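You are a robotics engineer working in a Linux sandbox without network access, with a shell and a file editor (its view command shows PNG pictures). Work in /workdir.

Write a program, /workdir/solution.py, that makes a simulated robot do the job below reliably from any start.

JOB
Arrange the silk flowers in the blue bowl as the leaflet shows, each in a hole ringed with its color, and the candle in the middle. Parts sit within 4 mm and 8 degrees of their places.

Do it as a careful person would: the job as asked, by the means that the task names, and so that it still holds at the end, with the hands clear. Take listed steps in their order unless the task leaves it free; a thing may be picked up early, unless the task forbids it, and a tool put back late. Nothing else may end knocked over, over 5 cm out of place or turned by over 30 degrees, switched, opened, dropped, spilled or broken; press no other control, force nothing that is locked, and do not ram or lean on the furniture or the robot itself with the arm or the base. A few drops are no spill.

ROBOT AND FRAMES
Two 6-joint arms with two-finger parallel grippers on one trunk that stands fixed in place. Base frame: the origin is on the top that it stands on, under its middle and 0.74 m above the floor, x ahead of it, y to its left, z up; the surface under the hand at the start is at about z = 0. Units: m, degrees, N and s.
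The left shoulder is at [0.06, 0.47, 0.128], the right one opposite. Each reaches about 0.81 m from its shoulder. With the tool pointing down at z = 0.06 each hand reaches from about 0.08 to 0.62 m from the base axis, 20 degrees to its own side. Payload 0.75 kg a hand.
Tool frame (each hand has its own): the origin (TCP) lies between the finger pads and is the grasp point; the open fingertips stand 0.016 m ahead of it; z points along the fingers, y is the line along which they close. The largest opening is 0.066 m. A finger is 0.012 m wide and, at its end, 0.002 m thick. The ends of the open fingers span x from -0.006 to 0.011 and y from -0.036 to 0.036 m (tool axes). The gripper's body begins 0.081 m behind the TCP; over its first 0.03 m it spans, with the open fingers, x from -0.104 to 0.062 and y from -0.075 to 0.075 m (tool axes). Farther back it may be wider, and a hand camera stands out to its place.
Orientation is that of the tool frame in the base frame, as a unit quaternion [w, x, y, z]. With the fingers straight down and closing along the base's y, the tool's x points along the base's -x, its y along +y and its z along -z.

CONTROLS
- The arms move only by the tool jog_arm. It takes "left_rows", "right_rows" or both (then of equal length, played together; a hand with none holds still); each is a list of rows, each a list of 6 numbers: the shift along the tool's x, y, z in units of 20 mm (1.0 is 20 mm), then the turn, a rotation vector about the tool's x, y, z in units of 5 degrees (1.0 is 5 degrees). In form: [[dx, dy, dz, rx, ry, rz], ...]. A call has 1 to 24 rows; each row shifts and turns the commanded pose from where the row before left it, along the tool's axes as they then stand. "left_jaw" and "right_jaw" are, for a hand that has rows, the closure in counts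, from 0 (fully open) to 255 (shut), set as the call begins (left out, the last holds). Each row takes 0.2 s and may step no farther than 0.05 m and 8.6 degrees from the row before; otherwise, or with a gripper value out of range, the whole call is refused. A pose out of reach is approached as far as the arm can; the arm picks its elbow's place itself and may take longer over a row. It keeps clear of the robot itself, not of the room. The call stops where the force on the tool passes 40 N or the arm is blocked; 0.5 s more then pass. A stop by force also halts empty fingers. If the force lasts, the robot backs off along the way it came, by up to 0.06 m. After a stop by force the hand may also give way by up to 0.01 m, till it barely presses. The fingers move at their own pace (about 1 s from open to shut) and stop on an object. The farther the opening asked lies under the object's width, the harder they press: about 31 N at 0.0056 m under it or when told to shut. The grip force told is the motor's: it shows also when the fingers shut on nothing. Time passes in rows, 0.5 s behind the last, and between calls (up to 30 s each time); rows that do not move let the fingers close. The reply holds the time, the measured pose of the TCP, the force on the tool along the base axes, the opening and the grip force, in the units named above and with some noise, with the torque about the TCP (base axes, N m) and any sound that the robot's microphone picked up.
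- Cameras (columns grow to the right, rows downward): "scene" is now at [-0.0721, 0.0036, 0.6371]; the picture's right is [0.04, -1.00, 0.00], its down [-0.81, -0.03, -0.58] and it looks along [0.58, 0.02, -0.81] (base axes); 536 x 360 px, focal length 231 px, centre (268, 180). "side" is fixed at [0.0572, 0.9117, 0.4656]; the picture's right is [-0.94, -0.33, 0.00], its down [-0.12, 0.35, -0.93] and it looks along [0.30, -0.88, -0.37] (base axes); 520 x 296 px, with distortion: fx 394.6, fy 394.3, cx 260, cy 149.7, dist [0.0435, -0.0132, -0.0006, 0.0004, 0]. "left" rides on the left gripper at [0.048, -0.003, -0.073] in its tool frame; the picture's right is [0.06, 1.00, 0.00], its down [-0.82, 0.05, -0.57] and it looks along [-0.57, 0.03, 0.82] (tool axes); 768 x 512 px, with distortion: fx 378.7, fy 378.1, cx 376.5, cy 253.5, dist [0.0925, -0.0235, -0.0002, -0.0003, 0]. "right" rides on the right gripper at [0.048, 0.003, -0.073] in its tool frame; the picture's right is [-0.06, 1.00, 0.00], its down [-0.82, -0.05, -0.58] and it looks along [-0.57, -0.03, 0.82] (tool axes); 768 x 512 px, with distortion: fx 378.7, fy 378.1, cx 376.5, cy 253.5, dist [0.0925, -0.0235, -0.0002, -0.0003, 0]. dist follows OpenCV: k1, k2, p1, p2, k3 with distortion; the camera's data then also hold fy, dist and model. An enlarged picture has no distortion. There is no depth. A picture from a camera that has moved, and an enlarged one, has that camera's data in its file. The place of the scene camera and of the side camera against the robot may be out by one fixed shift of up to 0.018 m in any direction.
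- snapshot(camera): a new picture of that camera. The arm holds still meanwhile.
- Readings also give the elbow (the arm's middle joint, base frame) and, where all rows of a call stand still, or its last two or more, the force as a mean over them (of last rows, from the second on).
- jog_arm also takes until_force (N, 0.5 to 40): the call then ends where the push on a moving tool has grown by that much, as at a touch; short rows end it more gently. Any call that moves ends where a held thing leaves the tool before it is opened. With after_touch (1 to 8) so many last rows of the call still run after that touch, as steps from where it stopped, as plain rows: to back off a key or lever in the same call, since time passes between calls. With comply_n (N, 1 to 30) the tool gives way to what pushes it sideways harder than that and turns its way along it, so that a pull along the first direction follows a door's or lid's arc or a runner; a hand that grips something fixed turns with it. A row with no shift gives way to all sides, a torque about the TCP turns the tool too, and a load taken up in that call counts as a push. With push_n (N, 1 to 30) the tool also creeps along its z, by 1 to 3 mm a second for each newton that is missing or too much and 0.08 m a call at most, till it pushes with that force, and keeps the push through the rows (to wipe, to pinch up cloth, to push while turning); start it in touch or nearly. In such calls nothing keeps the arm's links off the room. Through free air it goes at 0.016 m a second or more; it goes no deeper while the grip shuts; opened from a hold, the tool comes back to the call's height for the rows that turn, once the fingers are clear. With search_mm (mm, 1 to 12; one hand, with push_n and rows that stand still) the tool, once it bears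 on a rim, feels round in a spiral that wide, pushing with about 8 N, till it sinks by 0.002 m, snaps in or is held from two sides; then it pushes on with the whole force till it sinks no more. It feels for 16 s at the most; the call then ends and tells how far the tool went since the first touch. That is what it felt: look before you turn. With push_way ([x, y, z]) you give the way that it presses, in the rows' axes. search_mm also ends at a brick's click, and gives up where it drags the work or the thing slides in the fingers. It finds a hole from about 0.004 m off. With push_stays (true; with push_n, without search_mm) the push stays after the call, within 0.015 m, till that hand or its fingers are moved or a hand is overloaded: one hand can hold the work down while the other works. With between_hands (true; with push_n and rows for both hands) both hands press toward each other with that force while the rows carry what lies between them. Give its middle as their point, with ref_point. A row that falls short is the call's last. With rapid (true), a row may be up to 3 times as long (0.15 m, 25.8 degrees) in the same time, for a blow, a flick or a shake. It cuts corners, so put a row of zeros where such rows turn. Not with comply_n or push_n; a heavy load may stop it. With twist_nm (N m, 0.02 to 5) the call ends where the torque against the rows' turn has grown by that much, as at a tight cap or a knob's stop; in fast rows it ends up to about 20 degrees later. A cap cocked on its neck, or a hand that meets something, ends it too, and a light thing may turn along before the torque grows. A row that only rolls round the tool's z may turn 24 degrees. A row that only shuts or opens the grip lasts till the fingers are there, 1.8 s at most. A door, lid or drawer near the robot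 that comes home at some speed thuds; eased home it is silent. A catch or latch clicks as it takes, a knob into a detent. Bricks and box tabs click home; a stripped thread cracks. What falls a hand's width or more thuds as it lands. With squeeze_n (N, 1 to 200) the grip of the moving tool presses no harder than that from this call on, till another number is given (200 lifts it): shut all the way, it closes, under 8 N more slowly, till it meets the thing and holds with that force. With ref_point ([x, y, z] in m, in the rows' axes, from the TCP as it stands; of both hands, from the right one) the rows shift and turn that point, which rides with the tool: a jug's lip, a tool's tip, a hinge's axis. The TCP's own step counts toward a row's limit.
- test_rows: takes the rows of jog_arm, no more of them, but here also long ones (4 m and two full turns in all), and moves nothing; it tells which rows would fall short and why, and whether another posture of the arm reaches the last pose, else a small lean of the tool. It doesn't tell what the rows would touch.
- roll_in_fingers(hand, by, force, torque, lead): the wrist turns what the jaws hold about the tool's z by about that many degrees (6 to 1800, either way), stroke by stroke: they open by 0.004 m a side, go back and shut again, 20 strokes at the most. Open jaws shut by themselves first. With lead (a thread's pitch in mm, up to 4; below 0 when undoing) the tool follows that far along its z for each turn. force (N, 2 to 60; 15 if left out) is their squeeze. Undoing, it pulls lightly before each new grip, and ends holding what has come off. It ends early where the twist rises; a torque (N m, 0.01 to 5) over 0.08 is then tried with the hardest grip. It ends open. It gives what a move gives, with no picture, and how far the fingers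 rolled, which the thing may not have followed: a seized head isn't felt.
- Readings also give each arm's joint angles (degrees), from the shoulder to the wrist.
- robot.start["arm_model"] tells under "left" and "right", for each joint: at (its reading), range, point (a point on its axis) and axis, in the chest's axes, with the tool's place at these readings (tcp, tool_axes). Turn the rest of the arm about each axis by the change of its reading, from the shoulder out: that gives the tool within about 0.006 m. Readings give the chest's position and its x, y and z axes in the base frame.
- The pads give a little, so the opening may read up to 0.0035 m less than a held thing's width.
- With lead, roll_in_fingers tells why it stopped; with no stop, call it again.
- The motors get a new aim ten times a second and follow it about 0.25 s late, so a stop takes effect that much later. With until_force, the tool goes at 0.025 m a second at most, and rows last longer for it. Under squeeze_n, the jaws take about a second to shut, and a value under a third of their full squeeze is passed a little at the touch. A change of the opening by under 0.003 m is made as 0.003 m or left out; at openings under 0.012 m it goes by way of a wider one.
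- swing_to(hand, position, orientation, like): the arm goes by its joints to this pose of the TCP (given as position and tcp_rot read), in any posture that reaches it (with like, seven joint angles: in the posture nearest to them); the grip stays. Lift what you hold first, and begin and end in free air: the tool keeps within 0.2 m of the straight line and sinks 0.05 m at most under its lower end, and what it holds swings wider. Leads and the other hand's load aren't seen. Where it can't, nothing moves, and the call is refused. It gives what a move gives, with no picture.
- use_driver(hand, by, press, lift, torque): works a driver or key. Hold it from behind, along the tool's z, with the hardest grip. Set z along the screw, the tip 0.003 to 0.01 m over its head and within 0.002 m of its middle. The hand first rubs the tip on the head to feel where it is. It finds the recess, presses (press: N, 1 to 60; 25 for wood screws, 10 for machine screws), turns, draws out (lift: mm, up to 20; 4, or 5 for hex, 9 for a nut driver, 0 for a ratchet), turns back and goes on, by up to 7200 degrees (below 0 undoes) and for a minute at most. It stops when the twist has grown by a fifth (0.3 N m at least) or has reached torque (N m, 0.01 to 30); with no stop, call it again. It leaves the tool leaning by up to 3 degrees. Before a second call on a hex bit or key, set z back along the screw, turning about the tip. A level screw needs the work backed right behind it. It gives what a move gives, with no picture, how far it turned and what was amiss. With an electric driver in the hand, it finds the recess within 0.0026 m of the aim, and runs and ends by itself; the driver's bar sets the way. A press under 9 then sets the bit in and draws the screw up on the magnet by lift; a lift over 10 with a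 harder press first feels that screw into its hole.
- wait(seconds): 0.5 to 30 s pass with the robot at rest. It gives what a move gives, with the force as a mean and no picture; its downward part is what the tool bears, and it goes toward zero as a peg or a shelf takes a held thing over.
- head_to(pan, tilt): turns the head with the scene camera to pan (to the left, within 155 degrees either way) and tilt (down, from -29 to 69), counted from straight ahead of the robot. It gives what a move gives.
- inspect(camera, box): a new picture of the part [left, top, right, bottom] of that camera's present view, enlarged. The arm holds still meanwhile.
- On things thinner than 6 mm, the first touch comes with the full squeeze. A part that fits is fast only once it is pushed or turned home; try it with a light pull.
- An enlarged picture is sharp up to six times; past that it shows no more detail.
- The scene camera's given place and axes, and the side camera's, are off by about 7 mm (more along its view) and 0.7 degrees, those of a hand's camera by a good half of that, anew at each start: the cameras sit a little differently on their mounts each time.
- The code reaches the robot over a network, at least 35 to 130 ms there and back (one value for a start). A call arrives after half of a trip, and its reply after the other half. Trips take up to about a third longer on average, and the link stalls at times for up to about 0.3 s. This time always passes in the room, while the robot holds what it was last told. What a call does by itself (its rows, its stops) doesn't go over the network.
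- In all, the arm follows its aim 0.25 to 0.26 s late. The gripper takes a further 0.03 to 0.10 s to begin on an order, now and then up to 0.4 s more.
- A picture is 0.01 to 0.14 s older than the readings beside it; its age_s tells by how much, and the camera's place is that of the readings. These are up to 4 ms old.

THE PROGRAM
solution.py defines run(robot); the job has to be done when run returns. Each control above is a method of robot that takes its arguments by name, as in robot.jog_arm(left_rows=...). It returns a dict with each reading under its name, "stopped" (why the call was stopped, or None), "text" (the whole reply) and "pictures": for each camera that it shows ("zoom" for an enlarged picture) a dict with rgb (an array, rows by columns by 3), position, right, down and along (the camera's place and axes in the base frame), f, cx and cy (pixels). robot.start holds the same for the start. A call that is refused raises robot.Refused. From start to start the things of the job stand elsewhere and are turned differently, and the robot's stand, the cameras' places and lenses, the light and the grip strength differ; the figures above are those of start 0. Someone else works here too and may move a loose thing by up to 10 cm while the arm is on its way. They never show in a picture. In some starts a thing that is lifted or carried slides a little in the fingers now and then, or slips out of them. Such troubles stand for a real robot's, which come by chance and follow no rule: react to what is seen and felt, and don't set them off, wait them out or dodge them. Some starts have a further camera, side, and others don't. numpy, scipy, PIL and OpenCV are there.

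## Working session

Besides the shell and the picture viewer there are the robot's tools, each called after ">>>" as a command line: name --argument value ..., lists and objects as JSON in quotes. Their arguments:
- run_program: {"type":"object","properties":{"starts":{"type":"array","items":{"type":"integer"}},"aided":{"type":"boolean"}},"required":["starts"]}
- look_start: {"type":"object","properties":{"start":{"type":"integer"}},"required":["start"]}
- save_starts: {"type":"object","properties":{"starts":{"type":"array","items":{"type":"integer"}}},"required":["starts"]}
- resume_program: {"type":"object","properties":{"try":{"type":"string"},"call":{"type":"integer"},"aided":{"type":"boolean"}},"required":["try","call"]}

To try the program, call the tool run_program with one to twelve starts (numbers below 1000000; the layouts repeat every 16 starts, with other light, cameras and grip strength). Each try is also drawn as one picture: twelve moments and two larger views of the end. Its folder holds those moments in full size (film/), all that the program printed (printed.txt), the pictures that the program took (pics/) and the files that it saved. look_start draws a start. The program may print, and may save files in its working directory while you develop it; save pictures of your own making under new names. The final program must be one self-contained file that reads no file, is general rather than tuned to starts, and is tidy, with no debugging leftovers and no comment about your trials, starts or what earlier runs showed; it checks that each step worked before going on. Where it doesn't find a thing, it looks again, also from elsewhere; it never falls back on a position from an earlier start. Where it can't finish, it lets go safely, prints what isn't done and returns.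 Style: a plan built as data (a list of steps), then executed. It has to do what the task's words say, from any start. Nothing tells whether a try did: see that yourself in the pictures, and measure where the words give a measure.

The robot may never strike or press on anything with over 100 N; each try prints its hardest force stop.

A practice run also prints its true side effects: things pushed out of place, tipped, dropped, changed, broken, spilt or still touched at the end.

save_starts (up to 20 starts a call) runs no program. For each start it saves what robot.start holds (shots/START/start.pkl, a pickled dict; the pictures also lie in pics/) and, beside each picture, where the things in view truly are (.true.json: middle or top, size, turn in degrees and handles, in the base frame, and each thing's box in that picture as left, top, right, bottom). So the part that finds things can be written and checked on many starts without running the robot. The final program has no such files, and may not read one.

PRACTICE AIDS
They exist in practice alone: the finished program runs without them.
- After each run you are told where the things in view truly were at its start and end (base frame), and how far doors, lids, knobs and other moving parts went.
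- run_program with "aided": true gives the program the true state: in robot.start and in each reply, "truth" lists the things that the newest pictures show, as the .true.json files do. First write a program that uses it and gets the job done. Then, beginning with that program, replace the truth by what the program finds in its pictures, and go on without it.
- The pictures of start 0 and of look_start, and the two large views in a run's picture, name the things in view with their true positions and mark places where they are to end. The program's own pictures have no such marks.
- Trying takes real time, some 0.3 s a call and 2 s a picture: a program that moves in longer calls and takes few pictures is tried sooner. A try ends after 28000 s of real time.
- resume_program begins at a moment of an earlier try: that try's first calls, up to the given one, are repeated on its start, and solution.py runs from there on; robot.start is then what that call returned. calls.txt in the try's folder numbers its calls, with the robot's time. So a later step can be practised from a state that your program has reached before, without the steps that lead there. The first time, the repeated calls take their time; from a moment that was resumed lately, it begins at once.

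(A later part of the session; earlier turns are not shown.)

View /tmp/a.png

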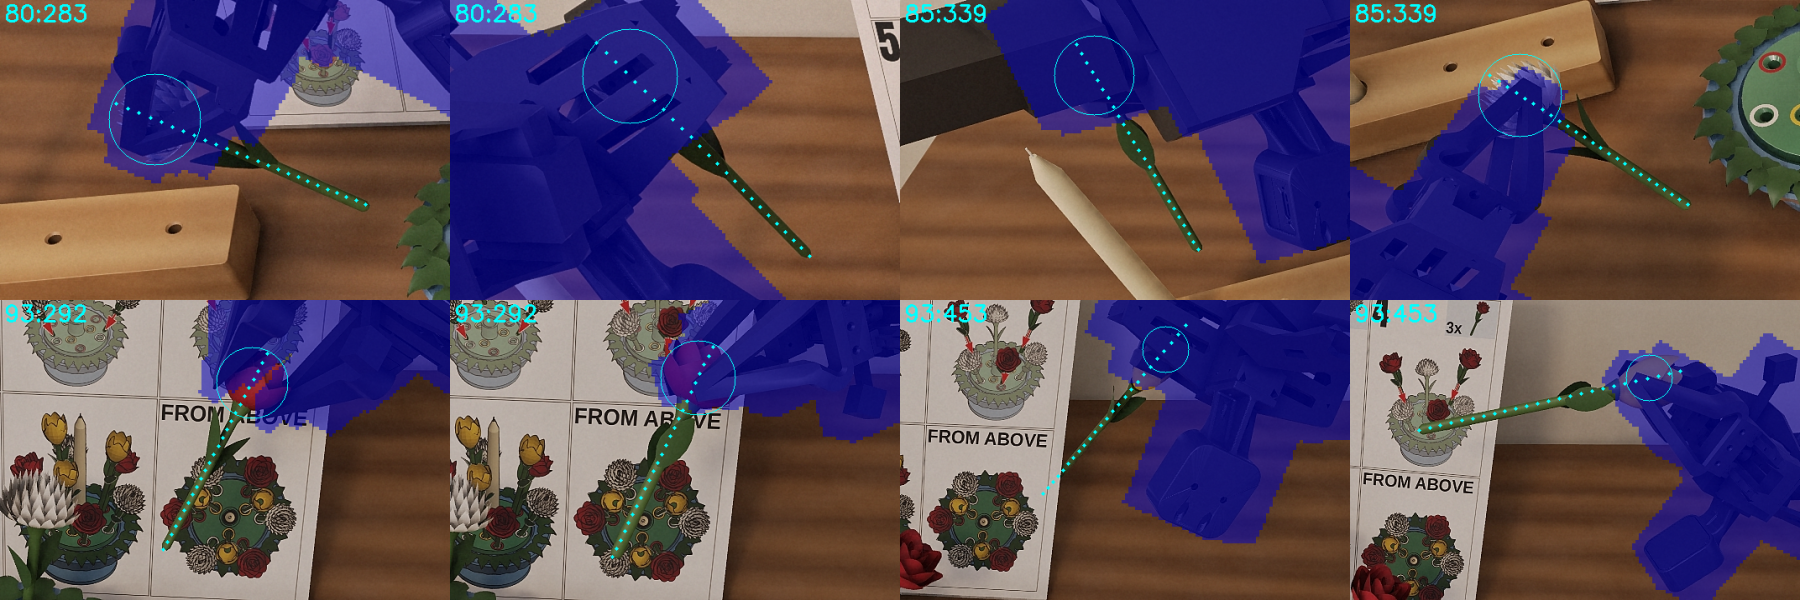

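```bash
cd /workdir/dev; wc -l s*.py; tail -60 s9_dev.py; cat build.py
```

```text
   632 s1_base.py
   259 s2_sight.py
   346 s3_find.py
   314 s4_cell.py
   241 s5_plan.py
   351 s6_job.py
    65 s9_dev.py
     8 sheet.py
  2216 total
STATE = dict(calls=0, truth=[], t=0, pics=0, zooms=0)
def log(*a): builtins.print(f"[{STATE['calls']}|{STATE['calls'] + STATE['zooms']}|{STATE['t']:.0f}s]", *a, file=LOG, flush=True)
def watch(job):
    robot = job.robot
    class Spy:
        def __getattr__(self, name):
            f = getattr(robot, name)
            if name in ('start', 'Refused'): return f
            def g(**k):
                STATE['calls'] += 1
                STATE['zooms'] += name == 'inspect'
                r = f(**k)
                STATE['t'] = r.get('time_s', STATE['t'])
                if r.get('pictures'): STATE['pics'] += 1
                if r.get('truth') and r.get('pictures'): STATE['truth'] = r['truth']
                if r.get('stopped'): log('STOPPED', r['stopped'])
                for line in r['text'].split('\n'):
                    if 'out of reach' in line: log('SHORT', line[:200])
                    if 'sound' in line or 'heard' in line: log('SOUND', line[:150])
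                return r
            return g
    spy = Spy()
    for x in [job, job.head, *job.arms, *job.cameras.values()]: x.robot = spy
def true_of(stick):
    c = stick.at(stick.kind.length / 2)
    ts = [t for t in STATE['truth'] if stick.kind.name.split()[-1] in t['name']]
    if not ts: return None
    t = min(ts, key=lambda t: norm(t['centre'] - c))
    return t, (c - t['centre']) * 1000, np.degrees(np.arccos(stick.axis[2])) - t['tilt']
def log_sticks(job, tag, sticks):
    for s in sticks:
        t = true_of(s)
        log('  ', tag, s.kind.name.split()[-1][:5], 'mid', s.at(s.kind.length / 2).round(3), 'axis', s.axis.round(2), 'fit', s.fit.round(2), 'score', round(s.score), *(('ERR', t[1].round(1), 'dtilt', round(t[2], 1)) if t and tag != 'survey' else ()))
def log_seated(job, arm, hole):
    log('   seated', hole.kind.name, hole.bearing, 'frog', job.table.frog[:3, 3])
def log_trouble(t):
    import traceback
    log('SETBACK', repr(t), '' if isinstance(t, Setback) else traceback.format_exc())

def plain(x):
    if isinstance(x, Kind): return ('#kind', KINDS.index(x))
    if isinstance(x, Hole): return ('#hole', HOLES.index(x))
    if isinstance(x, View): return ('#view', x.camera.name, x.call, x.frame, x.given, x.camera.table_tone, plain(x.blockers))
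    if isinstance(x, (Cylinder, Box, Stick, Table)): return ('#obj', type(x).__name__, {k: plain(v) for k, v in x.__dict__.items()})
    if isinstance(x, (list, set)): return [plain(v) for v in x]
    return x
def dump(job, tag, views, extra=None):
    with open('dumps.pkl', 'ab') as f: pickle.dump(dict(tag=tag, call=STATE['calls'], views=plain(views), table=plain(job.table), extra=plain(extra), truth=STATE['truth'], arms=[(a.offset, a.q) for a in job.arms]), f)
def log_holders(before, after):
    for a, b in zip(before, after):
        if a is not b:
            ts = [t for t in STATE['truth'] if 'holder' in t['name']]
            log('   holder', b.middle[:2].round(3), 'moved', ((inverse(a.frame) @ b.frame)[:2, 3] * 1000).round(1), np.degrees((inverse(a.frame) @ b.frame)[1, 0]).round(1), *(['ERR', (min((b.middle - t['centre'] for t in ts), key=norm)[:2] * 1000).round(1)] if ts else []))

def lay_candle(job):
    errand = job.next_errand(CANDLE); job.take(errand); arm = errand.arm
    if int(job.robot.start['left_position'][0] * 1e4) % 2: return job.put_back()
    held = errand.hold.held(); tool = job.plan_lay_down(arm, held, errand.hold.radius)
    job.travel(arm, arm.backward(shift(z=0.11) @ tool)); log('DROP', held.moved(tool).tip); job.let_go(arm, 0.05)
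PLAN.insert(-3, Step('lay candle', lay_candle))
import sys
parts=['s1_base.py','s2_sight.py','s3_find.py','s4_cell.py','s5_plan.py','s6_job.py']
src=''.join(open('/workdir/dev/'+p).read() for p in parts)
if 'final' in sys.argv: src=''.join(l for l in src.splitlines(True) if '#DEV' not in l)
else: src+=open('/workdir/dev/s9_dev.py').read()
compile(src,'solution.py','exec'); open('/workdir/solution.py','w').write(src); print(len(src.splitlines()),'lines')
```

```bash
cd /workdir/dev; cat s1_base.py
```

```text
"""Builds the silk flower centerpiece: frog into the bowl, nine flowers into the frog, then the candle.

The arms and cameras are first calibrated on the frog's coloured rings.  Every flower is then found
in the pictures, taken by its head, measured in the hand and pushed into its hole along the hole's axis.
"""
from contextlib import suppress
from copy import copy
from dataclasses import dataclass, field, replace
from functools import cached_property
from itertools import product

import cv2
import numpy as np
from scipy.ndimage import maximum_filter
from scipy.optimize import least_squares, linear_sum_assignment
from scipy.sparse.csgraph import dijkstra
from scipy.spatial.transform import Rotation

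cv2.setNumThreads(1)
UP = np.array([0.0, 0.0, 1.0])
FAR = 3.0
TABLE_LOW, TABLE_HIGH = np.array([-0.04, -0.66]), np.array([0.76, 0.68])
RNG = np.random.default_rng(0)


class Setback(Exception):
    """A step went wrong in a way that a new look and a new try may mend."""


# ---------------------------------------------------------------- the parts

@dataclass(frozen=True)
class Kind:
    """A stick-shaped part. Lengths run along its axis from the end that goes into the frog."""
    name: str
    length: float
    stem_radius: float
    bare: float          # the stem has no leaves up to here
    head: float          # middle of the head, where the part is held
    head_radius: float
    head_half: float     # half of the head's length
    grip_width: float    # opening that is read when the head is held
    lying_slope: float   # rise of the axis, in degrees, when the part lies on the table
    stem_colour: str
    head_colour: str


MUM = Kind("white chrysanthemum", 0.119, 0.00325, 0.045, 0.102, 0.022, 0.015, 0.036, 12, "green", "white")
ROSE = Kind("red rose", 0.120, 0.00325, 0.045, 0.103, 0.020, 0.016, 0.032, 11, "green", "red")
TULIP = Kind("yellow tulip", 0.179, 0.00325, 0.092, 0.158, 0.016, 0.021, 0.023, 5, "green", "yellow")
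CANDLE = Kind("candle", 0.190, 0.0095, 0.165, 0.165, 0.008, 0.020, 0.013, 0, "ivory", "ivory")
KINDS = (MUM, ROSE, TULIP, CANDLE)

FROG_RADIUS, FROG_HEIGHT, CUP_RADIUS, CUP_HEIGHT = 0.0555, 0.030, 0.0145, 0.024
RING_INNER, RING_OUTER = 0.0065, 0.0092
BOWL_RADIUS, BOWL_HEIGHT, BOWL_FLOOR = 0.083, 0.071, 0.047
SEATED_HEIGHT = BOWL_FLOOR + FROG_HEIGHT
HOLDER_LENGTHS, HOLDER_WIDTH, HOLDER_HEIGHT, HOLDER_PITCH = (0.204, 0.272), 0.064, 0.035, 0.068
LEAFLET_WIDTH, LEAFLET_HEIGHT, LEAFLET_LEAN = 0.42, 0.29, np.radians(24)


@dataclass(frozen=True)
class Hole:
    """A hole of the frog, in the frame of the frog's top."""
    kind: Kind
    bearing: float
    radius: float
    lean: float
    height: float = 0.0
    depth: float = 0.028

    def frame(self):
        """Frame at the mouth, with z pointing out of the hole."""
        turn = rot_z(np.radians(self.bearing))
        return pose(turn @ rot_y(np.radians(self.lean)), turn @ [self.radius, 0, self.height])


RINGED_HOLES = [Hole(kind, first + 120 * k, radius, lean)
                for kind, first, radius, lean in ((MUM, 0, 0.0445, 24), (ROSE, 60, 0.0445, 24), (TULIP, 30, 0.025, 12))
                for k in range(3)]
HOLES = RINGED_HOLES + [Hole(CANDLE, 0, 0, 0, CUP_HEIGHT, 0.026)]


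# ---------------------------------------------------------------- geometry (all of it works on stacks, too)

def rot_about(angle, i, j):
    angle = np.asarray(angle, float)
    out = np.zeros(angle.shape + (3, 3))
    out[..., 3 - i - j, 3 - i - j] = 1
    out[..., i, i] = out[..., j, j] = np.cos(angle)
    out[..., j, i] = np.sin(angle)
    out[..., i, j] = -out[..., j, i]
    return out


def rot_x(angle):
    return rot_about(angle, 1, 2)


def rot_y(angle):
    return rot_about(angle, 2, 0)


def rot_z(angle):
    return rot_about(angle, 0, 1)


def pose(rotation=np.eye(3), position=(0.0, 0.0, 0.0)):
    rotation, position = np.asarray(rotation, float), np.asarray(position, float)
    out = np.zeros(np.broadcast_shapes(rotation.shape[:-2], position.shape[:-1]) + (4, 4))
    out[..., :3, :3], out[..., :3, 3], out[..., 3, 3] = rotation, position, 1
    return out


def shift(x=0.0, y=0.0, z=0.0):
    return pose(position=np.stack(np.broadcast_arrays(x, y, z), -1))


def nudge(six):
    """Pose made of a shift and a rotation vector."""
    return pose(cv2.Rodrigues(np.array(six[3:], float))[0], six[:3])


def inverse(frame):
    back = np.swapaxes(frame[..., :3, :3], -1, -2)
    return pose(back, -(back @ frame[..., :3, 3:])[..., 0])


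def apply(frame, points):
    return np.asarray(points, float) @ np.swapaxes(frame[..., :3, :3], -1, -2) + frame[..., None, :3, 3]


def norm(vectors):
    return np.sqrt(np.sum(np.square(vectors), -1))


def unit(vectors):
    return np.asarray(vectors, float) / (norm(vectors)[..., None] + 1e-12)


def angle_between(a, b):
    return np.degrees(np.arccos(np.clip(np.sum(unit(a) * unit(b), -1), -1, 1)))


def direction(bearing, rise=0.0):
    bearing, rise = np.broadcast_arrays(bearing, rise)
    return np.stack([np.cos(rise) * np.cos(bearing), np.cos(rise) * np.sin(bearing), np.sin(rise)], -1)


def frame_along(position, z, x_hint=(0.01, 0.003, 1.0)):
    """Frame with the given z axis whose x axis is as near as can be to the hint."""
    z = unit(z)
    x = unit(x_hint - z * np.sum(z * x_hint, -1)[..., None])
    return pose(np.stack([x, np.cross(z, x), np.broadcast_to(z, x.shape)], -1), position)


def grid(*axes):
    """All combinations of the values on the axes, as one flat array for each axis."""
    return [a.ravel() for a in np.meshgrid(*axes, indexing="ij")]


def corners(middle, half):
    return np.asarray(middle) + np.stack(grid(*[(-1, 1)] * 3), -1) * half


def circle(middle, radius):
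    return middle + direction(np.arange(8) * np.pi / 4) * radius


# ---------------------------------------------------------------- solids and the model of the table

class Cylinder:
    def __init__(self, a, b, radius):
        a, b = np.asarray(a, float), np.asarray(b, float)
        self.middle, self.axis, self.half, self.radius = (a + b) / 2, unit(b - a), norm(b - a) / 2, radius
        self.reach = np.hypot(self.half, radius)

    def distance(self, points):
        offset = points - self.middle
        along = offset @ self.axis
        out = np.sqrt(np.maximum(np.einsum("ij,ij->i", offset, offset) - along * along, 0)) - self.radius
        over = np.abs(along) - self.half
        return np.minimum(np.maximum(out, over), 0) + np.hypot(np.maximum(out, 0), np.maximum(over, 0))

    def span(self, eye, rays):
        """Distances along the unit rays at which they go in and come out."""
        start = eye - self.middle
        along, way = start @ self.axis, rays @ self.axis + 1e-9
        a, b = 1 - way * way + 1e-8, np.sum(rays * start, -1) - along * way
        root = np.sqrt(np.maximum(b * b - a * (norm(start) ** 2 - along * along - self.radius ** 2), 0))
        cap = self.half / np.abs(way)
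        return np.maximum((-b - root) / a, -along / way - cap), np.minimum((-b + root) / a, -along / way + cap)


class Box:
    def __init__(self, frame, size):
        self.frame, self.half = frame, np.asarray(size) / 2
        self.middle, self.reach = frame[:3, 3], norm(self.half)

    def distance(self, points):
        out = np.abs((points - self.middle) @ self.frame[:3, :3]) - self.half
        return np.minimum(out.max(-1), 0) + norm(np.maximum(out, 0))

    def span(self, eye, rays):
        """Distances along the unit rays at which they go in and come out."""
        start, way = (eye - self.middle) @ self.frame[:3, :3], rays @ self.frame[:3, :3] + 1e-9
        side = self.half / np.abs(way)
        return (-start / way - side).max(-1), (-start / way + side).min(-1)


def upright(position, low, high, radius):
    return Cylinder([position[0], position[1], low], [position[0], position[1], high], radius)


def gaps(points, solids, limit=0.1):
    """Distance of each point from the nearest solid, up to the limit."""
    flat = points.reshape(-1, 3)
    out, square = np.full(len(flat), limit), np.einsum("ij,ij->i", flat, flat)
    for solid in solids:
        near = np.flatnonzero(square - 2 * flat @ solid.middle < (solid.reach + limit) ** 2 - solid.middle @ solid.middle)
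        if len(near):
            out[near] = np.minimum(out[near], solid.distance(flat[near]))
    return out.reshape(points.shape[:-1])


def ranges(eye, rays, solids):
    """How far each unit ray gets before it meets one of the solids."""
    out = np.full(rays.shape[:-1], FAR)
    for solid in solids:
        near, far = solid.span(eye, rays)
        out = np.where((near < far) & (far > 0), np.minimum(out, near), out)
    return out


@dataclass(eq=False)
class Stick:
    """A flower or the candle: its lower end and the direction from there to its head."""
    kind: Kind
    tip: np.ndarray
    axis: np.ndarray
    score: float = 0.0
    fit: np.ndarray = None    # how well its stem, its lower end and its head fit the pictures (0 to 1)

    def at(self, along):
        return self.tip + np.multiply.outer(along, self.axis)

    @property
    def head(self):
        return self.at(self.kind.head)

    def frame(self):
        return frame_along(self.tip, self.axis)

    def moved(self, frame):
        return replace(self, tip=apply(frame, [self.tip])[0], axis=frame[:3, :3] @ self.axis)

    def solids(self):
        kind = self.kind
        neck = self.at(kind.head - kind.head_half)
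        return [Cylinder(self.tip, neck, kind.stem_radius), Cylinder(neck, self.at(kind.length), kind.head_radius)]

    def balls(self, count=9):
        """Rows of x, y, z and radius: so many for the stem and one for the head."""
        kind = self.kind
        along = np.linspace(kind.stem_radius, kind.head - kind.head_half, count)
        return np.vstack([np.c_[self.at(along), np.full(count, kind.stem_radius)], np.r_[self.head, kind.head_radius]])


def frog_solids(frog):
    top, axis = frog[:3, 3], frog[:3, 2]
    return [Cylinder(top - axis * FROG_HEIGHT, top, FROG_RADIUS), Cylinder(top, top + axis * CUP_HEIGHT, CUP_RADIUS)]


def seated(hole, frog):
    """The part of that hole as it stands when it is home."""
    mouth = frog @ hole.frame()
    return Stick(hole.kind, mouth[:3, 3] - mouth[:3, 2] * hole.depth, mouth[:3, 2])


@dataclass
class Table:
    """What is known of the things on the table."""
    bowl: np.ndarray = None      # x and y of its middle
    frog: np.ndarray = None      # frame of its top
    leaflet: np.ndarray = None   # frame at the middle of its lower edge, x pointing behind it
    holders: list = field(default_factory=list)
    loose: list = field(default_factory=list)
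    filled: list = field(default_factory=list)
    tried: set = field(default_factory=set)    # holes into which a part has been pushed, with or without success

    def bowl_solids(self):
        if self.bowl is None:
            return []
        return [upright(self.bowl, 0.045, BOWL_HEIGHT, BOWL_RADIUS), upright(self.bowl, 0, 0.045, 0.062)]

    def leaflet_solids(self):
        if self.leaflet is None:
            return []
        panel = self.leaflet @ pose(rot_y(LEAFLET_LEAN)) @ shift(0.02, 0, LEAFLET_HEIGHT / 2)
        return [Box(panel, (0.04, LEAFLET_WIDTH, LEAFLET_HEIGHT)),
                Box(self.leaflet @ shift(0.14, 0, 0.07), (0.14, LEAFLET_WIDTH, 0.14))]

    @property
    def frog_seated(self):
        return (self.frog is not None and abs(self.frog[2, 3] - SEATED_HEIGHT) < 0.01
                and angle_between(self.frog[:3, 2], UP) < 3.5 and norm(self.frog[:2, 3] - self.bowl) < 0.01)

    def placed(self):
        return [seated(hole, self.frog) for hole in self.filled]

    def empty(self, kind):
        return [hole for hole in HOLES if hole.kind is kind and hole not in self.filled]

    def fixed_solids(self):
        return self.holders + self.leaflet_solids() + self.bowl_solids() + ([] if self.frog is None else frog_solids(self.frog))

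    def loose_solids(self, without=None):
        return [solid for stick in self.loose if stick is not without for solid in stick.solids()]

    def built_solids(self):
        return self.fixed_solids() + [solid for stick in self.placed() for solid in stick.solids()]

    def solids(self):
        return self.built_solids() + self.loose_solids()


# ---------------------------------------------------------------- the arms

UPPER_ARM, UPPER_BEND, FOREARM, HAND = np.hypot(0.3, 0.06), np.arctan2(0.06, 0.3), 0.3, 0.1997
JOINT_LOW = np.radians([-60, -60, 28, -168, 14, -168])     # inside the real ranges and off the singular postures
JOINT_HIGH = np.radians([150, 66, 170, 168, 120, 168])
JOINT_COST = np.array([1.0, 1.0, 0.8, 0.4, 0.4, 0.3])
PARKED = np.radians([0, -35, 85, 0, 100, 0])
FULL_OPENING = 0.066
EMPTY = 0.002    # fingers that are shut further than this hold nothing
STILL = [0.0] * 6
FAST, BRISK, CAREFUL, SLOW, CREEP = 0.045, 0.015, 0.01, 0.006, 0.003    # the tool's way in one row
SLACK = np.radians([0.28, 0.62, 0.1, 0.1, 0.1, 0.2])     # friction makes a joint trail its command by at least this
RUN_UP = np.radians([1.2, 1.8, 1.6, 2.0, 1.6, 1.8])
PAD = np.array([0.002, 0.0, 0.003])    # where a held thing's axis should pass, in the tool frame

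# Balls that cover a finger (x, y beyond the pad, z, radius) and the rest of the hand (x, y, z, radius).
FINGER_BALLS = np.array([(x, y, z, r) for xs, y, z, r in (
    ((0.000, 0.006), 0.001, 0.014, 0.002), ((-0.002, 0.006), 0.003, 0.007, 0.003),
    ((-0.004, 0.007), 0.0045, 0.0, 0.004), ((-0.007, 0.007), 0.0075, -0.01, 0.006),
    ((-0.009, 0.009), 0.011, -0.022, 0.008), ((-0.012, 0.010), 0.015, -0.036, 0.011),
    ((-0.017, 0.017), 0.016, -0.051, 0.013), ((-0.009, 0.009), 0.016, -0.068, 0.013)) for x in xs])
BRACKET_BALLS = np.array([(-0.088, -0.008, -0.116, 0.023), (-0.088, 0.008, -0.116, 0.023), (-0.055, 0, -0.125, 0.024)])
BODY_BALLS = np.array([(x, y, -0.089, 0.018) for x in (-0.014, 0.01) for y in np.linspace(-0.065, 0.065, 6)]
                      + [(0.05, 0, -0.081, 0.015), (-0.01, 0, -0.12, 0.034), (-0.01, 0, -0.16, 0.038)])
ROBOT_SOLIDS = [Cylinder([0.02, 0, 0], [-0.06, 0, 0.3], 0.032), upright((0.02, 0), 0, 0.025, 0.052)] + [
    solid for y in (-0.47, 0.47) for solid in (upright((0.06, y), 0, 0.02, 0.11), upright((0.06, y), 0, 0.15, 0.075),
                                               Box(shift(-0.07, y, 0.04), (0.14, 0.12, 0.08)))]
KEEP_OUT = [Cylinder([-0.06, 0, 0.3], [-0.13, 0, 0.7], 0.07)] + [upright((0.06, y), 0, 0.095, 0.112) for y in (-0.47, 0.47)]
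ROOM_LOW, ROOM_HIGH = np.array([-0.2, -0.76]), np.array([0.8, 0.78])


def hand_balls(opening, load=None):
    finger = FINGER_BALLS + [0, opening / 2, 0, 0]
    return np.vstack([BRACKET_BALLS, BODY_BALLS, finger, finger * [1, -1, 1, 1]] + ([] if load is None else [load]))


def finger_solids(tool, opening):
    return [Box(tool @ shift(0.001, side * (opening + thick) / 2, (back + front) / 2), (wide, thick + 0.004, front - back))
            for side in (-1, 1) for back, front, wide, thick in
            ((0.003, 0.019, 0.024, 0.007), (-0.012, 0.003, 0.032, 0.014), (-0.07, -0.012, 0.05, 0.026))]


def hand_solids(tool, opening):
    return finger_solids(tool, opening) + [Box(tool @ shift(x, 0, z), size) for x, z, size in (
        (-0.002, -0.09, (0.05, 0.165, 0.04)), (-0.008, -0.16, (0.072, 0.072, 0.14)), (-0.07, -0.118, (0.08, 0.062, 0.048)),
        (0.045, -0.09, (0.04, 0.035, 0.05)))]


class Kinematics:
    def __init__(self, name):
        self.name = name
        self.sign = -1.0 if name == "left" else 1.0
        self.shoulder = np.array([0.06, -0.47 * self.sign, 0.128])

    def chain(self, q):
        """Tool pose, elbow and wrist."""
        waist = rot_z(self.sign * q[..., 0])
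        elbow = self.shoulder + (waist @ rot_y(q[..., 1] + UPPER_BEND))[..., 2] * UPPER_ARM
        forearm = waist @ rot_y(q[..., 1] + q[..., 2])
        wrist = elbow + forearm[..., 2] * FOREARM
        tool = forearm @ rot_z(self.sign * q[..., 3]) @ rot_y(q[..., 4]) @ rot_z(self.sign * q[..., 5])
        return pose(tool, wrist + tool[..., 2] * HAND), elbow, wrist

    def forward(self, q):
        return self.chain(q)[0]

    def backward(self, tool):
        """Joint angles with the elbow up and the wrist bent down. Out of reach, the elbow comes out straight."""
        wrist = tool[..., :3, 3] - tool[..., :3, 2] * HAND - self.shoulder
        waist = np.arctan2(wrist[..., 1], wrist[..., 0])
        bend = np.arccos(np.clip((norm(wrist) ** 2 - UPPER_ARM ** 2 - FOREARM ** 2) / (2 * UPPER_ARM * FOREARM), -1, 1))
        upper = (np.arctan2(norm(wrist[..., :2]), wrist[..., 2])
                 - np.arctan2(FOREARM * np.sin(bend), UPPER_ARM + FOREARM * np.cos(bend)))
        rest = np.swapaxes(rot_z(waist) @ rot_y(upper + bend), -1, -2) @ tool[..., :3, :3]
        return np.stack([self.sign * waist, upper - UPPER_BEND, bend + UPPER_BEND,
                         self.sign * np.arctan2(rest[..., 1, 2], rest[..., 0, 2]),
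                         np.arccos(np.clip(rest[..., 2, 2], -1, 1)),
                         self.sign * np.arctan2(rest[..., 2, 1], -rest[..., 2, 0])], -1)

    def balls(self, q, hand):
        """Middles and radii of the balls that cover the hand and the arm."""
        tool, elbow, wrist = self.chain(q)
        links = [elbow + (wrist - elbow) * t for t in np.linspace(0, 1, 7)] + [(elbow * 3 + self.shoulder) / 4]
        return (np.concatenate([apply(tool, hand[:, :3]), np.stack(links, -2)], -2),
                np.r_[hand[:, 3], 0.055, np.full(6, 0.038), 0.05])

    def solids(self, q, opening):
        tool, elbow, wrist = self.chain(q)
        return [Cylinder(self.shoulder, elbow, 0.06), Cylinder(elbow, wrist, 0.045), *hand_solids(tool, opening)]

    def clearance(self, q, hand, solids, tip_weight=1):
        """Least gap between the arm in these postures and the solids, the room and the arm itself.

        The gap between the fingertips and the table counts tip_weight times.
        """
        middles, radii = self.balls(q, hand)
        gap = np.minimum(gaps(middles, solids), np.minimum(ROOM_HIGH - middles[..., :2], middles[..., :2] - ROOM_LOW).min(-1))
        gap = np.minimum(gap - radii, (middles[..., 2] - radii) * np.where(radii < 0.007, tip_weight, 1))
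        wrist, elbow = middles[..., -2:-1, :], middles[..., -8:-7, :]
        bracket = middles[..., :len(BRACKET_BALLS), :]
        forearm = segment_distance(bracket, elbow, wrist) - BRACKET_BALLS[:, 3] - 0.01
        upper_arm = segment_distance(middles[..., :len(hand), :], self.shoulder, elbow) - hand[:, 3] - 0.045
        return np.minimum(gap.min(-1), np.minimum(forearm.min(-1), upper_arm.min(-1)))


def segment_distance(points, a, b):
    along = np.clip(np.sum((points - a) * (b - a), -1) / np.sum((b - a) ** 2, -1), 0, 1)
    return norm(points - a - along[..., None] * (b - a))


def joint_room(q):
    """How far, in degrees, a posture is from its nearest joint limit."""
    return np.degrees(np.minimum(q - JOINT_LOW, JOINT_HIGH - q).min(-1))


def stroke_room(q):
    """The same for strokes (postures along the last but one axis); none if a joint would wrap round on the way."""
    return np.where(np.abs(np.diff(q, axis=-2)).max((-1, -2)) < 0.8, joint_room(q).min(-1), -1.0)


def effort(a, b):
    return norm((a - b) * JOINT_COST)


def find_path(arm, start, goal, hand, solids, margin):
    """Postures from start to goal between which straight joint moves keep the margin, or None."""
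    ends = np.array([start, goal])
    room = np.minimum(arm.clearance(ends, hand, solids) - 0.002, margin)

    def free(a, b):
        q = np.linspace(a, b, int(effort(a, b) / 0.025) + 2)
        needed = np.minimum(margin, np.minimum(room[0] + 0.04 * effort(q, start), room[1] + 0.04 * effort(q, goal)))
        return np.all(arm.clearance(q, hand, solids) >= needed)

    if free(start, goal):
        return [goal]
    tools = arm.forward(ends)
    ways_out = [step for d in (0.05, 0.1, 0.17) for step in (shift(z=d) @ tools, tools @ shift(z=-d))]
    for count in (25, 60):
        aside = [shift(*RNG.normal((0, 0, 0.07), 0.05)) @ tools for _ in range(count // 3)]
        between = start + (goal - start) * RNG.uniform(0, 1, (count, 1))
        between += RNG.normal([0, -0.3, -0.1, 0, 0, 0], [0.2, 0.25, 0.3, 0.3, 0.3, 0.3], (count, 6))
        nodes = np.vstack([*arm.backward(np.array(ways_out + aside)), ends - [0, 0.4, 0, 0, 0, 0], between, PARKED])
        nodes = np.clip(nodes, JOINT_LOW, JOINT_HIGH)
        nodes = np.vstack([ends, nodes[arm.clearance(nodes, hand, solids) > margin]])
        cost = effort(nodes[:, None], nodes) + 0.15
        checked = set()
        for _ in range(8 * count):
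            before = dijkstra(cost, indices=1, return_predecessors=True)[1]
            if before[0] < 0:
                break
            path = [0]
            while path[-1] != 1:
                path.append(before[path[-1]])
            for edge in zip(path, path[1:]):
                if edge not in checked and not free(*nodes[list(edge)]):
                    cost[edge] = cost[edge[::-1]] = 0
                    break
                checked.add(edge)
            else:
                return list(nodes[path[1:]])
    return None


class Arm(Kinematics):
    """Drives one arm. Postures are true ones: what the motors read plus the calibrated offsets."""

    def __init__(self, robot, name):
        super().__init__(name)
        self.robot = robot
        self.offset = np.zeros(6)    # true minus read joint angles
        self.heading = np.zeros(6)   # which way each joint went last
        self.lag = np.zeros(6)       # how far the joints trail beyond their slack, from sag and friction
        self.jaw = None
        self.load = None             # balls that cover what the hand holds
        self.astray = True           # the pose that the robot aims at is only roughly known
        self.take(robot.start)
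        self.command = self.read_pose

    def take(self, reply):
        w, x, y, z = reply[self.name + "_tcp_rot"]
        self.read_pose = pose(Rotation.from_quat([x, y, z, w]).as_matrix(), reply[self.name + "_position"])
        self.joints = list(reply[self.name + "_joint angles"])
        self.opening = reply[self.name + "_gripper_width"]
        self.force = np.array(reply[self.name + "_force"])

    @property
    def q(self):
        return self.backward(self.read_pose) + self.offset

    @property
    def tool(self):
        return self.forward(self.q)

    def hand(self):
        return hand_balls(self.opening, self.load)

    def take_bearings(self):
        """Commands the present pose outright, so that the rows that follow start from a known one."""
        here = self.read_pose
        x, y, z, w = Rotation.from_matrix(here[:3, :3]).as_quat().tolist()
        with suppress(self.robot.Refused):
            self.take(self.robot.swing_to(hand=self.name, position=here[:3, 3].tolist(), orientation=[w, x, y, z], like=self.joints))
            self.command, self.heading, self.lag, self.astray = here, np.zeros(6), np.zeros(6), False
            log('   bearings', self.name, ((self.read_pose - here)[:3, 3] * 1000).round(1))  #DEV

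    def row_to(self, target):
        step = inverse(self.command) @ target
        self.command = target
        return np.r_[step[:3, 3] / 0.02, Rotation.from_matrix(step[:3, :3]).as_rotvec(degrees=True) / 5].tolist()

    def send(self, rows, **options):
        """Plays the rows; tells why they were stopped, if they were."""
        for first in range(0, len(rows), 24):
            reply = self.robot.jog_arm(**{self.name + "_rows": rows[first:first + 24]}, **options)
            self.take(reply)
            self.astray |= "out of reach" in reply["text"]
            if reply["stopped"]:
                self.command, self.heading, self.lag, self.jaw = self.read_pose, np.zeros(6), np.zeros(6), None
                return reply["stopped"]
        return None

    def rows_through(self, postures, step, rests=0):
        """Rows for straight joint moves through the postures, in which the tool goes at most one step.

        Where a joint turns back, a row of its own first takes up the slack.
        """
        rows, last = [], self.backward(self.command)
        for q in postures:
            q = q - self.offset + self.lag
            way = q + SLACK * self.heading - last
            heading = np.where(np.abs(way) > SLACK, np.sign(way), self.heading)
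            if np.any(heading[:2] != self.heading[:2]) and step < FAST:
                last = last + SLACK * (heading - self.heading)
                rows.append(self.row_to(self.forward(last)))
            self.heading, q = heading, q + SLACK * heading
            tools = self.forward(np.linspace(last, q, 13))
            moves = inverse(tools[:-1]) @ tools[1:]
            turn = np.degrees(Rotation.from_matrix(moves[:, :3, :3]).magnitude().max())
            count = int(12 * max(norm(moves[:, :3, 3]).max() / step, turn / min(8.0, step * 300))) + 1
            rows += [self.row_to(tool) for tool in self.forward(np.linspace(last, q, count + 1)[1:])] + [STILL] * rests
            last = q
        return rows

    def play(self, rows):
        stopped = self.send(rows + [STILL])
        if stopped:
            raise Setback(f"the {self.name} arm was stopped on its way ({stopped})")

    def move(self, postures, step, rests=0):
        self.play(self.rows_through(postures, step, rests))

    def learn(self, wanted, gain=1.0):
        """Adds what the arm fell short of the wanted posture to all further commands."""
        self.lag = np.clip(self.lag + gain * (wanted - self.q), -0.09, 0.09)

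    def approach(self, start, goal, onward, solids):
        """Goes from start to goal in ever shorter moves, each of which makes up for what the last fell short.

        Where there is room, every joint takes a run-up longer than its friction's dead band, the way that it has to go onward.
        """
        longest = goal - np.sign(onward - goal) * np.maximum(np.abs(goal - start), RUN_UP)
        run_ups = np.linspace(longest, start, 5)
        room = self.clearance(run_ups, self.hand(), solids)
        run_up, borne = run_ups[np.argmax(room >= min(room[-1], 0.006))], self.force[2]
        for gains in ((1.0, 0.7, 0.5), (0.6, 0.5, 0.4), (0.6, 0.5, 0.4)):
            rows = self.rows_through([run_up], BRISK, rests=1)
            for left, gain in zip((0.3, 0.14, 0.0), gains):
                wanted = goal + left * (run_up - goal)
                self.play(rows + self.rows_through([wanted], SLOW))
                if self.force[2] - borne > 12:
                    raise Setback(f"something is in the way of the {self.name} hand")
                self.learn(wanted, gain)
                rows = []
                log('   approach', ((self.tool - self.forward(wanted))[:3, 3] * 1000).round(1), np.degrees(self.q - wanted).round(2), 'lag', np.degrees(self.lag).round(2), 'way', np.degrees(goal - run_up).round(1), self.force[2] - borne)  #DEV
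            if norm((self.tool - self.forward(goal))[:3, 3]) < 0.0035:
                return
        raise Setback(f"the {self.name} hand does not get to where it should")

    def advance(self, tool, way, distances, firmness):
        """Shifts the tool from that pose down along the way, by each distance in turn, and steers against drift.

        It has met something where it hardly gets on, and the millimetres that it trails by and the newtons
        that bear it up add up to the firmness. Tells how far it got, and whether it met something.
        """
        def reached():
            return (self.tool - tool)[:3, 3] @ way

        borne = self.force[2]
        for distance in distances:
            before, wanted = reached(), self.backward(shift(*way * distance) @ tool)
            self.move([wanted], CREEP)
            log('   advance', round(distance * 1000), (((self.tool - tool)[:3, 3] - way * distance) @ frame_along(way, way)[:3, :3] * 1000).round(1), self.force, np.degrees(self.q - wanted).round(1), round(self.force[2] - borne, 1))  #DEV
            trail, push = distance - reached(), self.force[2] - borne
            if (trail > reached() - before or push > 10) and 1000 * trail + push > firmness:
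                return reached(), True
            self.learn(wanted, 0.5 if push < 3 else 0.0)
        return reached(), False

    def grip(self, opening):
        """Moves the fingers; tells why they were stopped, if they were."""
        jaw = int(np.clip(round(255 * (1 - opening / FULL_OPENING)), 0, 255))
        if jaw == self.jaw:
            return None
        self.jaw = jaw
        return self.send([STILL] * 6, **{self.name + "_jaw": jaw})
```

```bash
cd /workdir/dev; cat s2_sight.py
```

```text
# ---------------------------------------------------------------- cameras and their calibration

def given_frame(picture):
    return pose(np.array([picture["right"], picture["down"], picture["along"]]).T, picture["position"])


def tones(rgb):
    """Red over green, green over blue and brightness, all as logarithms."""
    red, green, blue = np.moveaxis(np.log(cv2.GaussianBlur(rgb.astype(np.float32), (0, 0), 0.7) + 6), -1, 0)
    return np.stack([red - green, green - blue, (red + green + blue) / 3], -1)


def table_tone(rgb):
    tone = tones(rgb)
    return np.median(tone[np.all((tone > (0.22, 0.2, 3.7)) & (tone < (0.65, 0.6, 5.2)), -1)], 0)


def ramp(values, none, full):
    return np.clip((values - none) / (full - none), 0, 1)


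# Each colour is the least of its conditions on the tones, which are counted from those of the table's wood.
COLOURS = {
    "green": lambda a, b, light: (ramp(a, -0.22, -0.48), ramp(b - a, 0.2, 0.5)),
    "red": lambda a, b, light: (ramp(a - b, 0.45, 0.8),),
    "yellow": lambda a, b, light: (ramp(b, 0.28, 0.42), ramp(a, -0.42, -0.3), ramp(light, -0.9, -0.5)),
    "white": lambda a, b, light: (ramp(abs(a + b + 0.68), 0.38, 0.18), ramp(abs(b - a), 0.2, 0.1), ramp(light, -0.9, -0.5)),
    "ivory": lambda a, b, light: (ramp(abs(a + 0.3), 0.18, 0.1), ramp(b, 0.15, 0.05), ramp(b, -0.33, -0.27), ramp(light, 0, 0.3)),
    "pine": lambda a, b, light: (ramp(b - a + light / 4, 0.07, 0.14), ramp(a, -0.28, -0.22), ramp(abs(b - 0.04), 0.2, 0.14)),
    "blue": lambda a, b, light: (ramp(a + b, -0.85, -1.05),),
    "light": lambda a, b, light: (light,),
}


class Camera:
    def __init__(self, robot, name, arm=None):
        self.robot, self.name, self.arm = robot, name, arm
        self.error = np.zeros(6)    # true mount against the given one
        picture = robot.start["pictures"][name]
        self.mount = inverse(arm.read_pose) @ given_frame(picture) if arm else None
        self.half_field = 0.44 * np.array(picture["rgb"].shape[1::-1]) / picture["f"]
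        self.table_tone = table_tone(picture["rgb"])

    def locate(self, given, offset=None, error=None):
        """True frames of the camera for the frames that the robot gave."""
        if self.arm:
            q = self.arm.backward(given @ inverse(self.mount))
            given = self.arm.forward(q + (self.arm.offset if offset is None else offset)) @ self.mount
        return given @ nudge(self.error if error is None else error)

    def snapshot(self, blockers):
        return View(self, self.robot.snapshot(camera=self.name)["pictures"][self.name], blockers)

    def enlarge(self, whole, points, blockers):
        """Enlarged picture of that part of the whole view in which the points lie."""
        pixels = whole.project(points)[0]
        half = whole.size / 2 * np.clip((np.ptp(pixels, axis=0) / whole.size).max(), 1 / 6, 1)
        middle = np.clip((pixels.max(0) + pixels.min(0)) / 2, half, whole.size - half)
        box = np.r_[middle - half, middle + half].round(1).tolist()
        return View(self, self.robot.inspect(camera=self.name, box=box)["pictures"]["zoom"], blockers)


class View:
    """A picture, the place that it was taken from and the solids that block parts of it."""

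    def __init__(self, camera, picture, blockers):
        self.camera, self.rgb, self.given, self.blockers = camera, picture["rgb"], given_frame(picture), blockers
        self.size = np.array(self.rgb.shape[1::-1])
        self.focal = np.array([picture["f"], picture.get("fy", picture["f"])])
        self.centre = np.array([picture["cx"], picture["cy"]]) - 0.5
        self.bend = picture.get("dist", (0.0, 0.0))[:2]
        self.frame = camera.locate(self.given)
        self.maps = {}
        self.call = STATE['calls']  #DEV

    @property
    def eye(self):
        return self.frame[:3, 3]

    def seen_from(self, frame):
        """The same view with the camera's place counted in that frame."""
        view = copy(self)
        view.free_depth, view.frame = self.free_depth, inverse(frame) @ self.frame
        return view

    def stretch(self, flat):
        square = flat[..., :1] ** 2 + flat[..., 1:] ** 2
        return 1 + square * (self.bend[0] + square * self.bend[1])

    def project(self, points):
        """Pixels and depths of the points."""
        local = (points - self.eye) @ self.frame[:3, :3]
        flat = np.clip(local[..., :2] / np.maximum(local[..., 2:], 1e-4), -1.5, 1.5)
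        return flat * self.stretch(flat) * self.focal + self.centre, local[..., 2]

    def sample(self, image, points):
        """Values of the image at the points, zero outside it, and the depths of the points."""
        pixels, depths = self.project(points)
        rows = np.resize(pixels.astype(np.float32), (depths.size // 1024 + 1, 1024, 2))
        values = cv2.remap(image, rows, None, cv2.INTER_LINEAR).reshape((-1,) + image.shape[2:])
        return values[:depths.size].reshape(depths.shape + image.shape[2:]), depths

    @cached_property
    def tones(self):
        return np.moveaxis(tones(self.rgb) - self.camera.table_tone, -1, 0)

    @cached_property
    def free_depth(self):
        """How deep the camera sees at each pixel."""
        columns, rows = np.meshgrid(*[np.arange(1.5, n, 4) for n in self.size])
        bent = (np.stack([columns, rows], -1) - self.centre) / self.focal
        flat = bent / self.stretch(bent / self.stretch(bent))
        rays = unit(np.dstack([flat, np.ones(rows.shape)]))
        depth = ranges(self.eye, rays @ self.frame[:3, :3].T, self.blockers) * rays[..., 2]
        return cv2.resize(depth.astype(np.float32), self.size, interpolation=cv2.INTER_NEAREST)

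    def colour(self, name, points, spot=0.0):
        """How much of the colour each point shows, and whether it is in sight.

        With a spot size, how much more of the colour there is round the point than further off.
        """
        if (name, spot) not in self.maps:
            image = np.min(COLOURS[name](*self.tones), 0)
            if spot:
                blur = spot * self.focal[0] * 0.85 / self.eye[2]
                image = cv2.GaussianBlur(image, (0, 0), blur) - cv2.blur(image, (int(9 * blur) | 1,) * 2)
            self.maps[name, spot] = np.dstack([image, self.free_depth])
        values, depths = self.sample(self.maps[name, spot], points)
        return values[..., 0], (depths > 0.02) & (depths < values[..., 1] + 0.004)


def plane(frame, half, step):
    """Square raster in the frame's x-y plane, rows along y."""
    line = np.arange(-round(half / step), round(half / step) + 1) * step
    x, y = np.meshgrid(line, line)
    return apply(frame, np.stack([x, y, 0 * x], -1))


RING_PLACES = np.array([hole.frame()[:3, 3] for hole in RINGED_HOLES])
RING_REDNESS = np.array([{MUM: -1, ROSE: 1, TULIP: 0}[hole.kind] for hole in RINGED_HOLES])


def ring_maps(view, frame, half, step):
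    """How much each place on the frame's plane looks like the middle of a ring, and how red that ring is."""
    rgb = view.sample(view.rgb.astype(np.float32), plane(frame, half + 0.011, step))[0] + 15
    redness = np.log(rgb[..., 0] / rgb[..., 1])
    radius = norm(plane(pose(), 0.011, step))
    ring = (np.clip((radius - RING_INNER) / step + 0.5, 0, 1) * np.clip((RING_OUTER - radius) / step + 0.5, 0, 1)).astype(np.float32)
    mask = ((radius > 0.004) & (radius < 0.0108)).astype(np.float32)
    match = np.nan_to_num(cv2.matchTemplate(redness, ring, cv2.TM_CCOEFF_NORMED, mask=mask), posinf=0, neginf=0)
    return np.where(np.abs(match) > 1, 0, match), cv2.matchTemplate(redness, ring / ring.sum(), cv2.TM_CCORR)


def match_rings(view, frog, reach, turn):
    """Score and places of the ring pattern that fits best within that reach and turn (degrees) of the frog."""
    step, spare = 0.001, 50
    match, redness = ring_maps(view, frog, reach + spare * step, step)
    match = cv2.dilate(match, np.ones((3, 3)))
    maps = {sign: match + 0.2 * sign * np.clip(redness, 0, 0.8) * (match > 0.4) for sign in (-1, 0, 1)}
    size, best = len(match) - 2 * spare, (-np.inf, None)
    for angle, scale in zip(*grid(np.radians(np.arange(-turn, turn + 1, 2)), (0.94, 0.97, 1.0, 1.03, 1.06))):
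        places = RING_PLACES @ rot_z(angle).T * scale
        cells = np.round(places[:, :2] / step).astype(int) + spare
        total = sum(maps[sign][y:y + size, x:x + size] for (x, y), sign in zip(cells, RING_REDNESS))
        row, column = np.unravel_index(total.argmax(), total.shape)
        if total[row, column] > best[0]:
            best = total[row, column], apply(frog, places + (np.array([column, row, size // 2]) - size // 2) * step)
    return best


@dataclass(eq=False)
class Sighting:
    """The rings that a view shows: their numbers and the rays to them in the camera's frame."""
    view: View
    rings: np.ndarray
    rays: np.ndarray

    def misses(self, camera_frame, frog):
        local = apply(inverse(camera_frame) @ frog, RING_PLACES[self.rings])
        return (local - self.rays * local[:, 2:])[:, :2].ravel()

    def miss(self, frog):
        return np.sqrt(np.mean(self.misses(self.view.frame, frog) ** 2))


def sight_rings(view, frog, reach, turn):
    step, rings, rays = 0.00025, [], []
    for number, place in enumerate(match_rings(view, frog, reach, turn)[1]):
        frame = pose(frog[:3, :3], place)
        match = ring_maps(view, frame, 0.003, step)[0]
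        row, column = np.unravel_index(match.argmax(), match.shape)
        if match.max() > 0.6 and 0 < min(row, column) and max(row, column) < len(match) - 1:
            peak = [at + (a - c) / (2 * (a - 2 * b + c) - 1e-9) for at, (a, b, c) in
                    ((column, match[row, column - 1:column + 2]), (row, match[row - 1:row + 2, column]))]
            local = apply(inverse(view.frame) @ frame, [np.r_[np.array(peak) - len(match) // 2, 0] * step])[0]
            rings.append(number)
            rays.append(local / local[2])
    return Sighting(view, np.array(rings, int), np.reshape(rays, (-1, 3)))


RING_NOISE = 0.0003
FLAT_SPREAD = np.array([0.05, 0.05, 0.0005, 0.002, 0.002, 0.5])    # how well a frog that stands on something is known


def fit_frog(sightings, frog, spread=FLAT_SPREAD):
    """Frame of the frog that fits the sightings, and the number of rings that agree with it."""
    def misses(x):
        return np.concatenate([s.misses(s.view.frame, frog @ nudge(x * spread)) for s in sightings]) / RING_NOISE

    x = least_squares(lambda x: np.r_[misses(x), x], np.zeros(6), loss="soft_l1").x
    return frog @ nudge(x * spread), int(np.sum(norm(misses(x).reshape(-1, 2)) < 4))


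def levelled(frame, height):
    return pose(rot_z(np.arctan2(frame[1, 0], frame[0, 0])), [frame[0, 3], frame[1, 3], height])


@dataclass
class Stand:
    """The frog standing level at one place, and the sightings of it there."""
    height: float
    frog: np.ndarray
    sightings: list


def calibrate(cameras, stands):
    """Fits the joint offsets, the camera mounts and the frog's frames to all sightings."""
    hand_spread, head_spread = np.r_[np.full(6, 0.03), np.full(3, 0.003), np.full(3, 0.006)], np.full(12, 0.011)
    spread = np.concatenate([hand_spread if c.arm else head_spread for c in cameras] + [FLAT_SPREAD] * len(stands))
    seen = [[(n, s) for n, stand in enumerate(stands) for s in stand.sightings if s.view.camera is c] for c in cameras]
    guesses = [levelled(stand.frog, stand.height) for stand in stands]

    def split(x):
        errors, moves = np.split(x * spread, [12 * len(cameras)])
        return errors.reshape(-1, 2, 6), [guess @ nudge(move) for guess, move in zip(guesses, moves.reshape(-1, 6))]

    def misses(x):
        errors, frogs = split(x)
        out = [x * RING_NOISE]
        for camera, error, pairs in zip(cameras, errors, seen):
            frames = camera.locate(np.reshape([s.view.given for _, s in pairs], (-1, 4, 4)), *error)
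            out += [s.misses(frame, frogs[n]) for frame, (n, s) in zip(frames, pairs)]
        return np.concatenate(out) / RING_NOISE

    errors, frogs = split(least_squares(misses, np.zeros(len(spread))).x)
    for camera, (offset, error), pairs in zip(cameras, errors, seen):
        camera.error = error
        if camera.arm:
            camera.arm.offset = offset
        for _, sighting in pairs:
            sighting.view.frame = camera.locate(sighting.view.given)
    for stand, frog in zip(stands, frogs):
        stand.frog = frog
    miss, stand, worst = max(((s.miss(stand.frog), stand, s) for stand in stands for s in stand.sightings), key=lambda m: m[0])
    if miss > 4 * RING_NOISE:
        stand.sightings.remove(worst)
        calibrate(cameras, stands)
```

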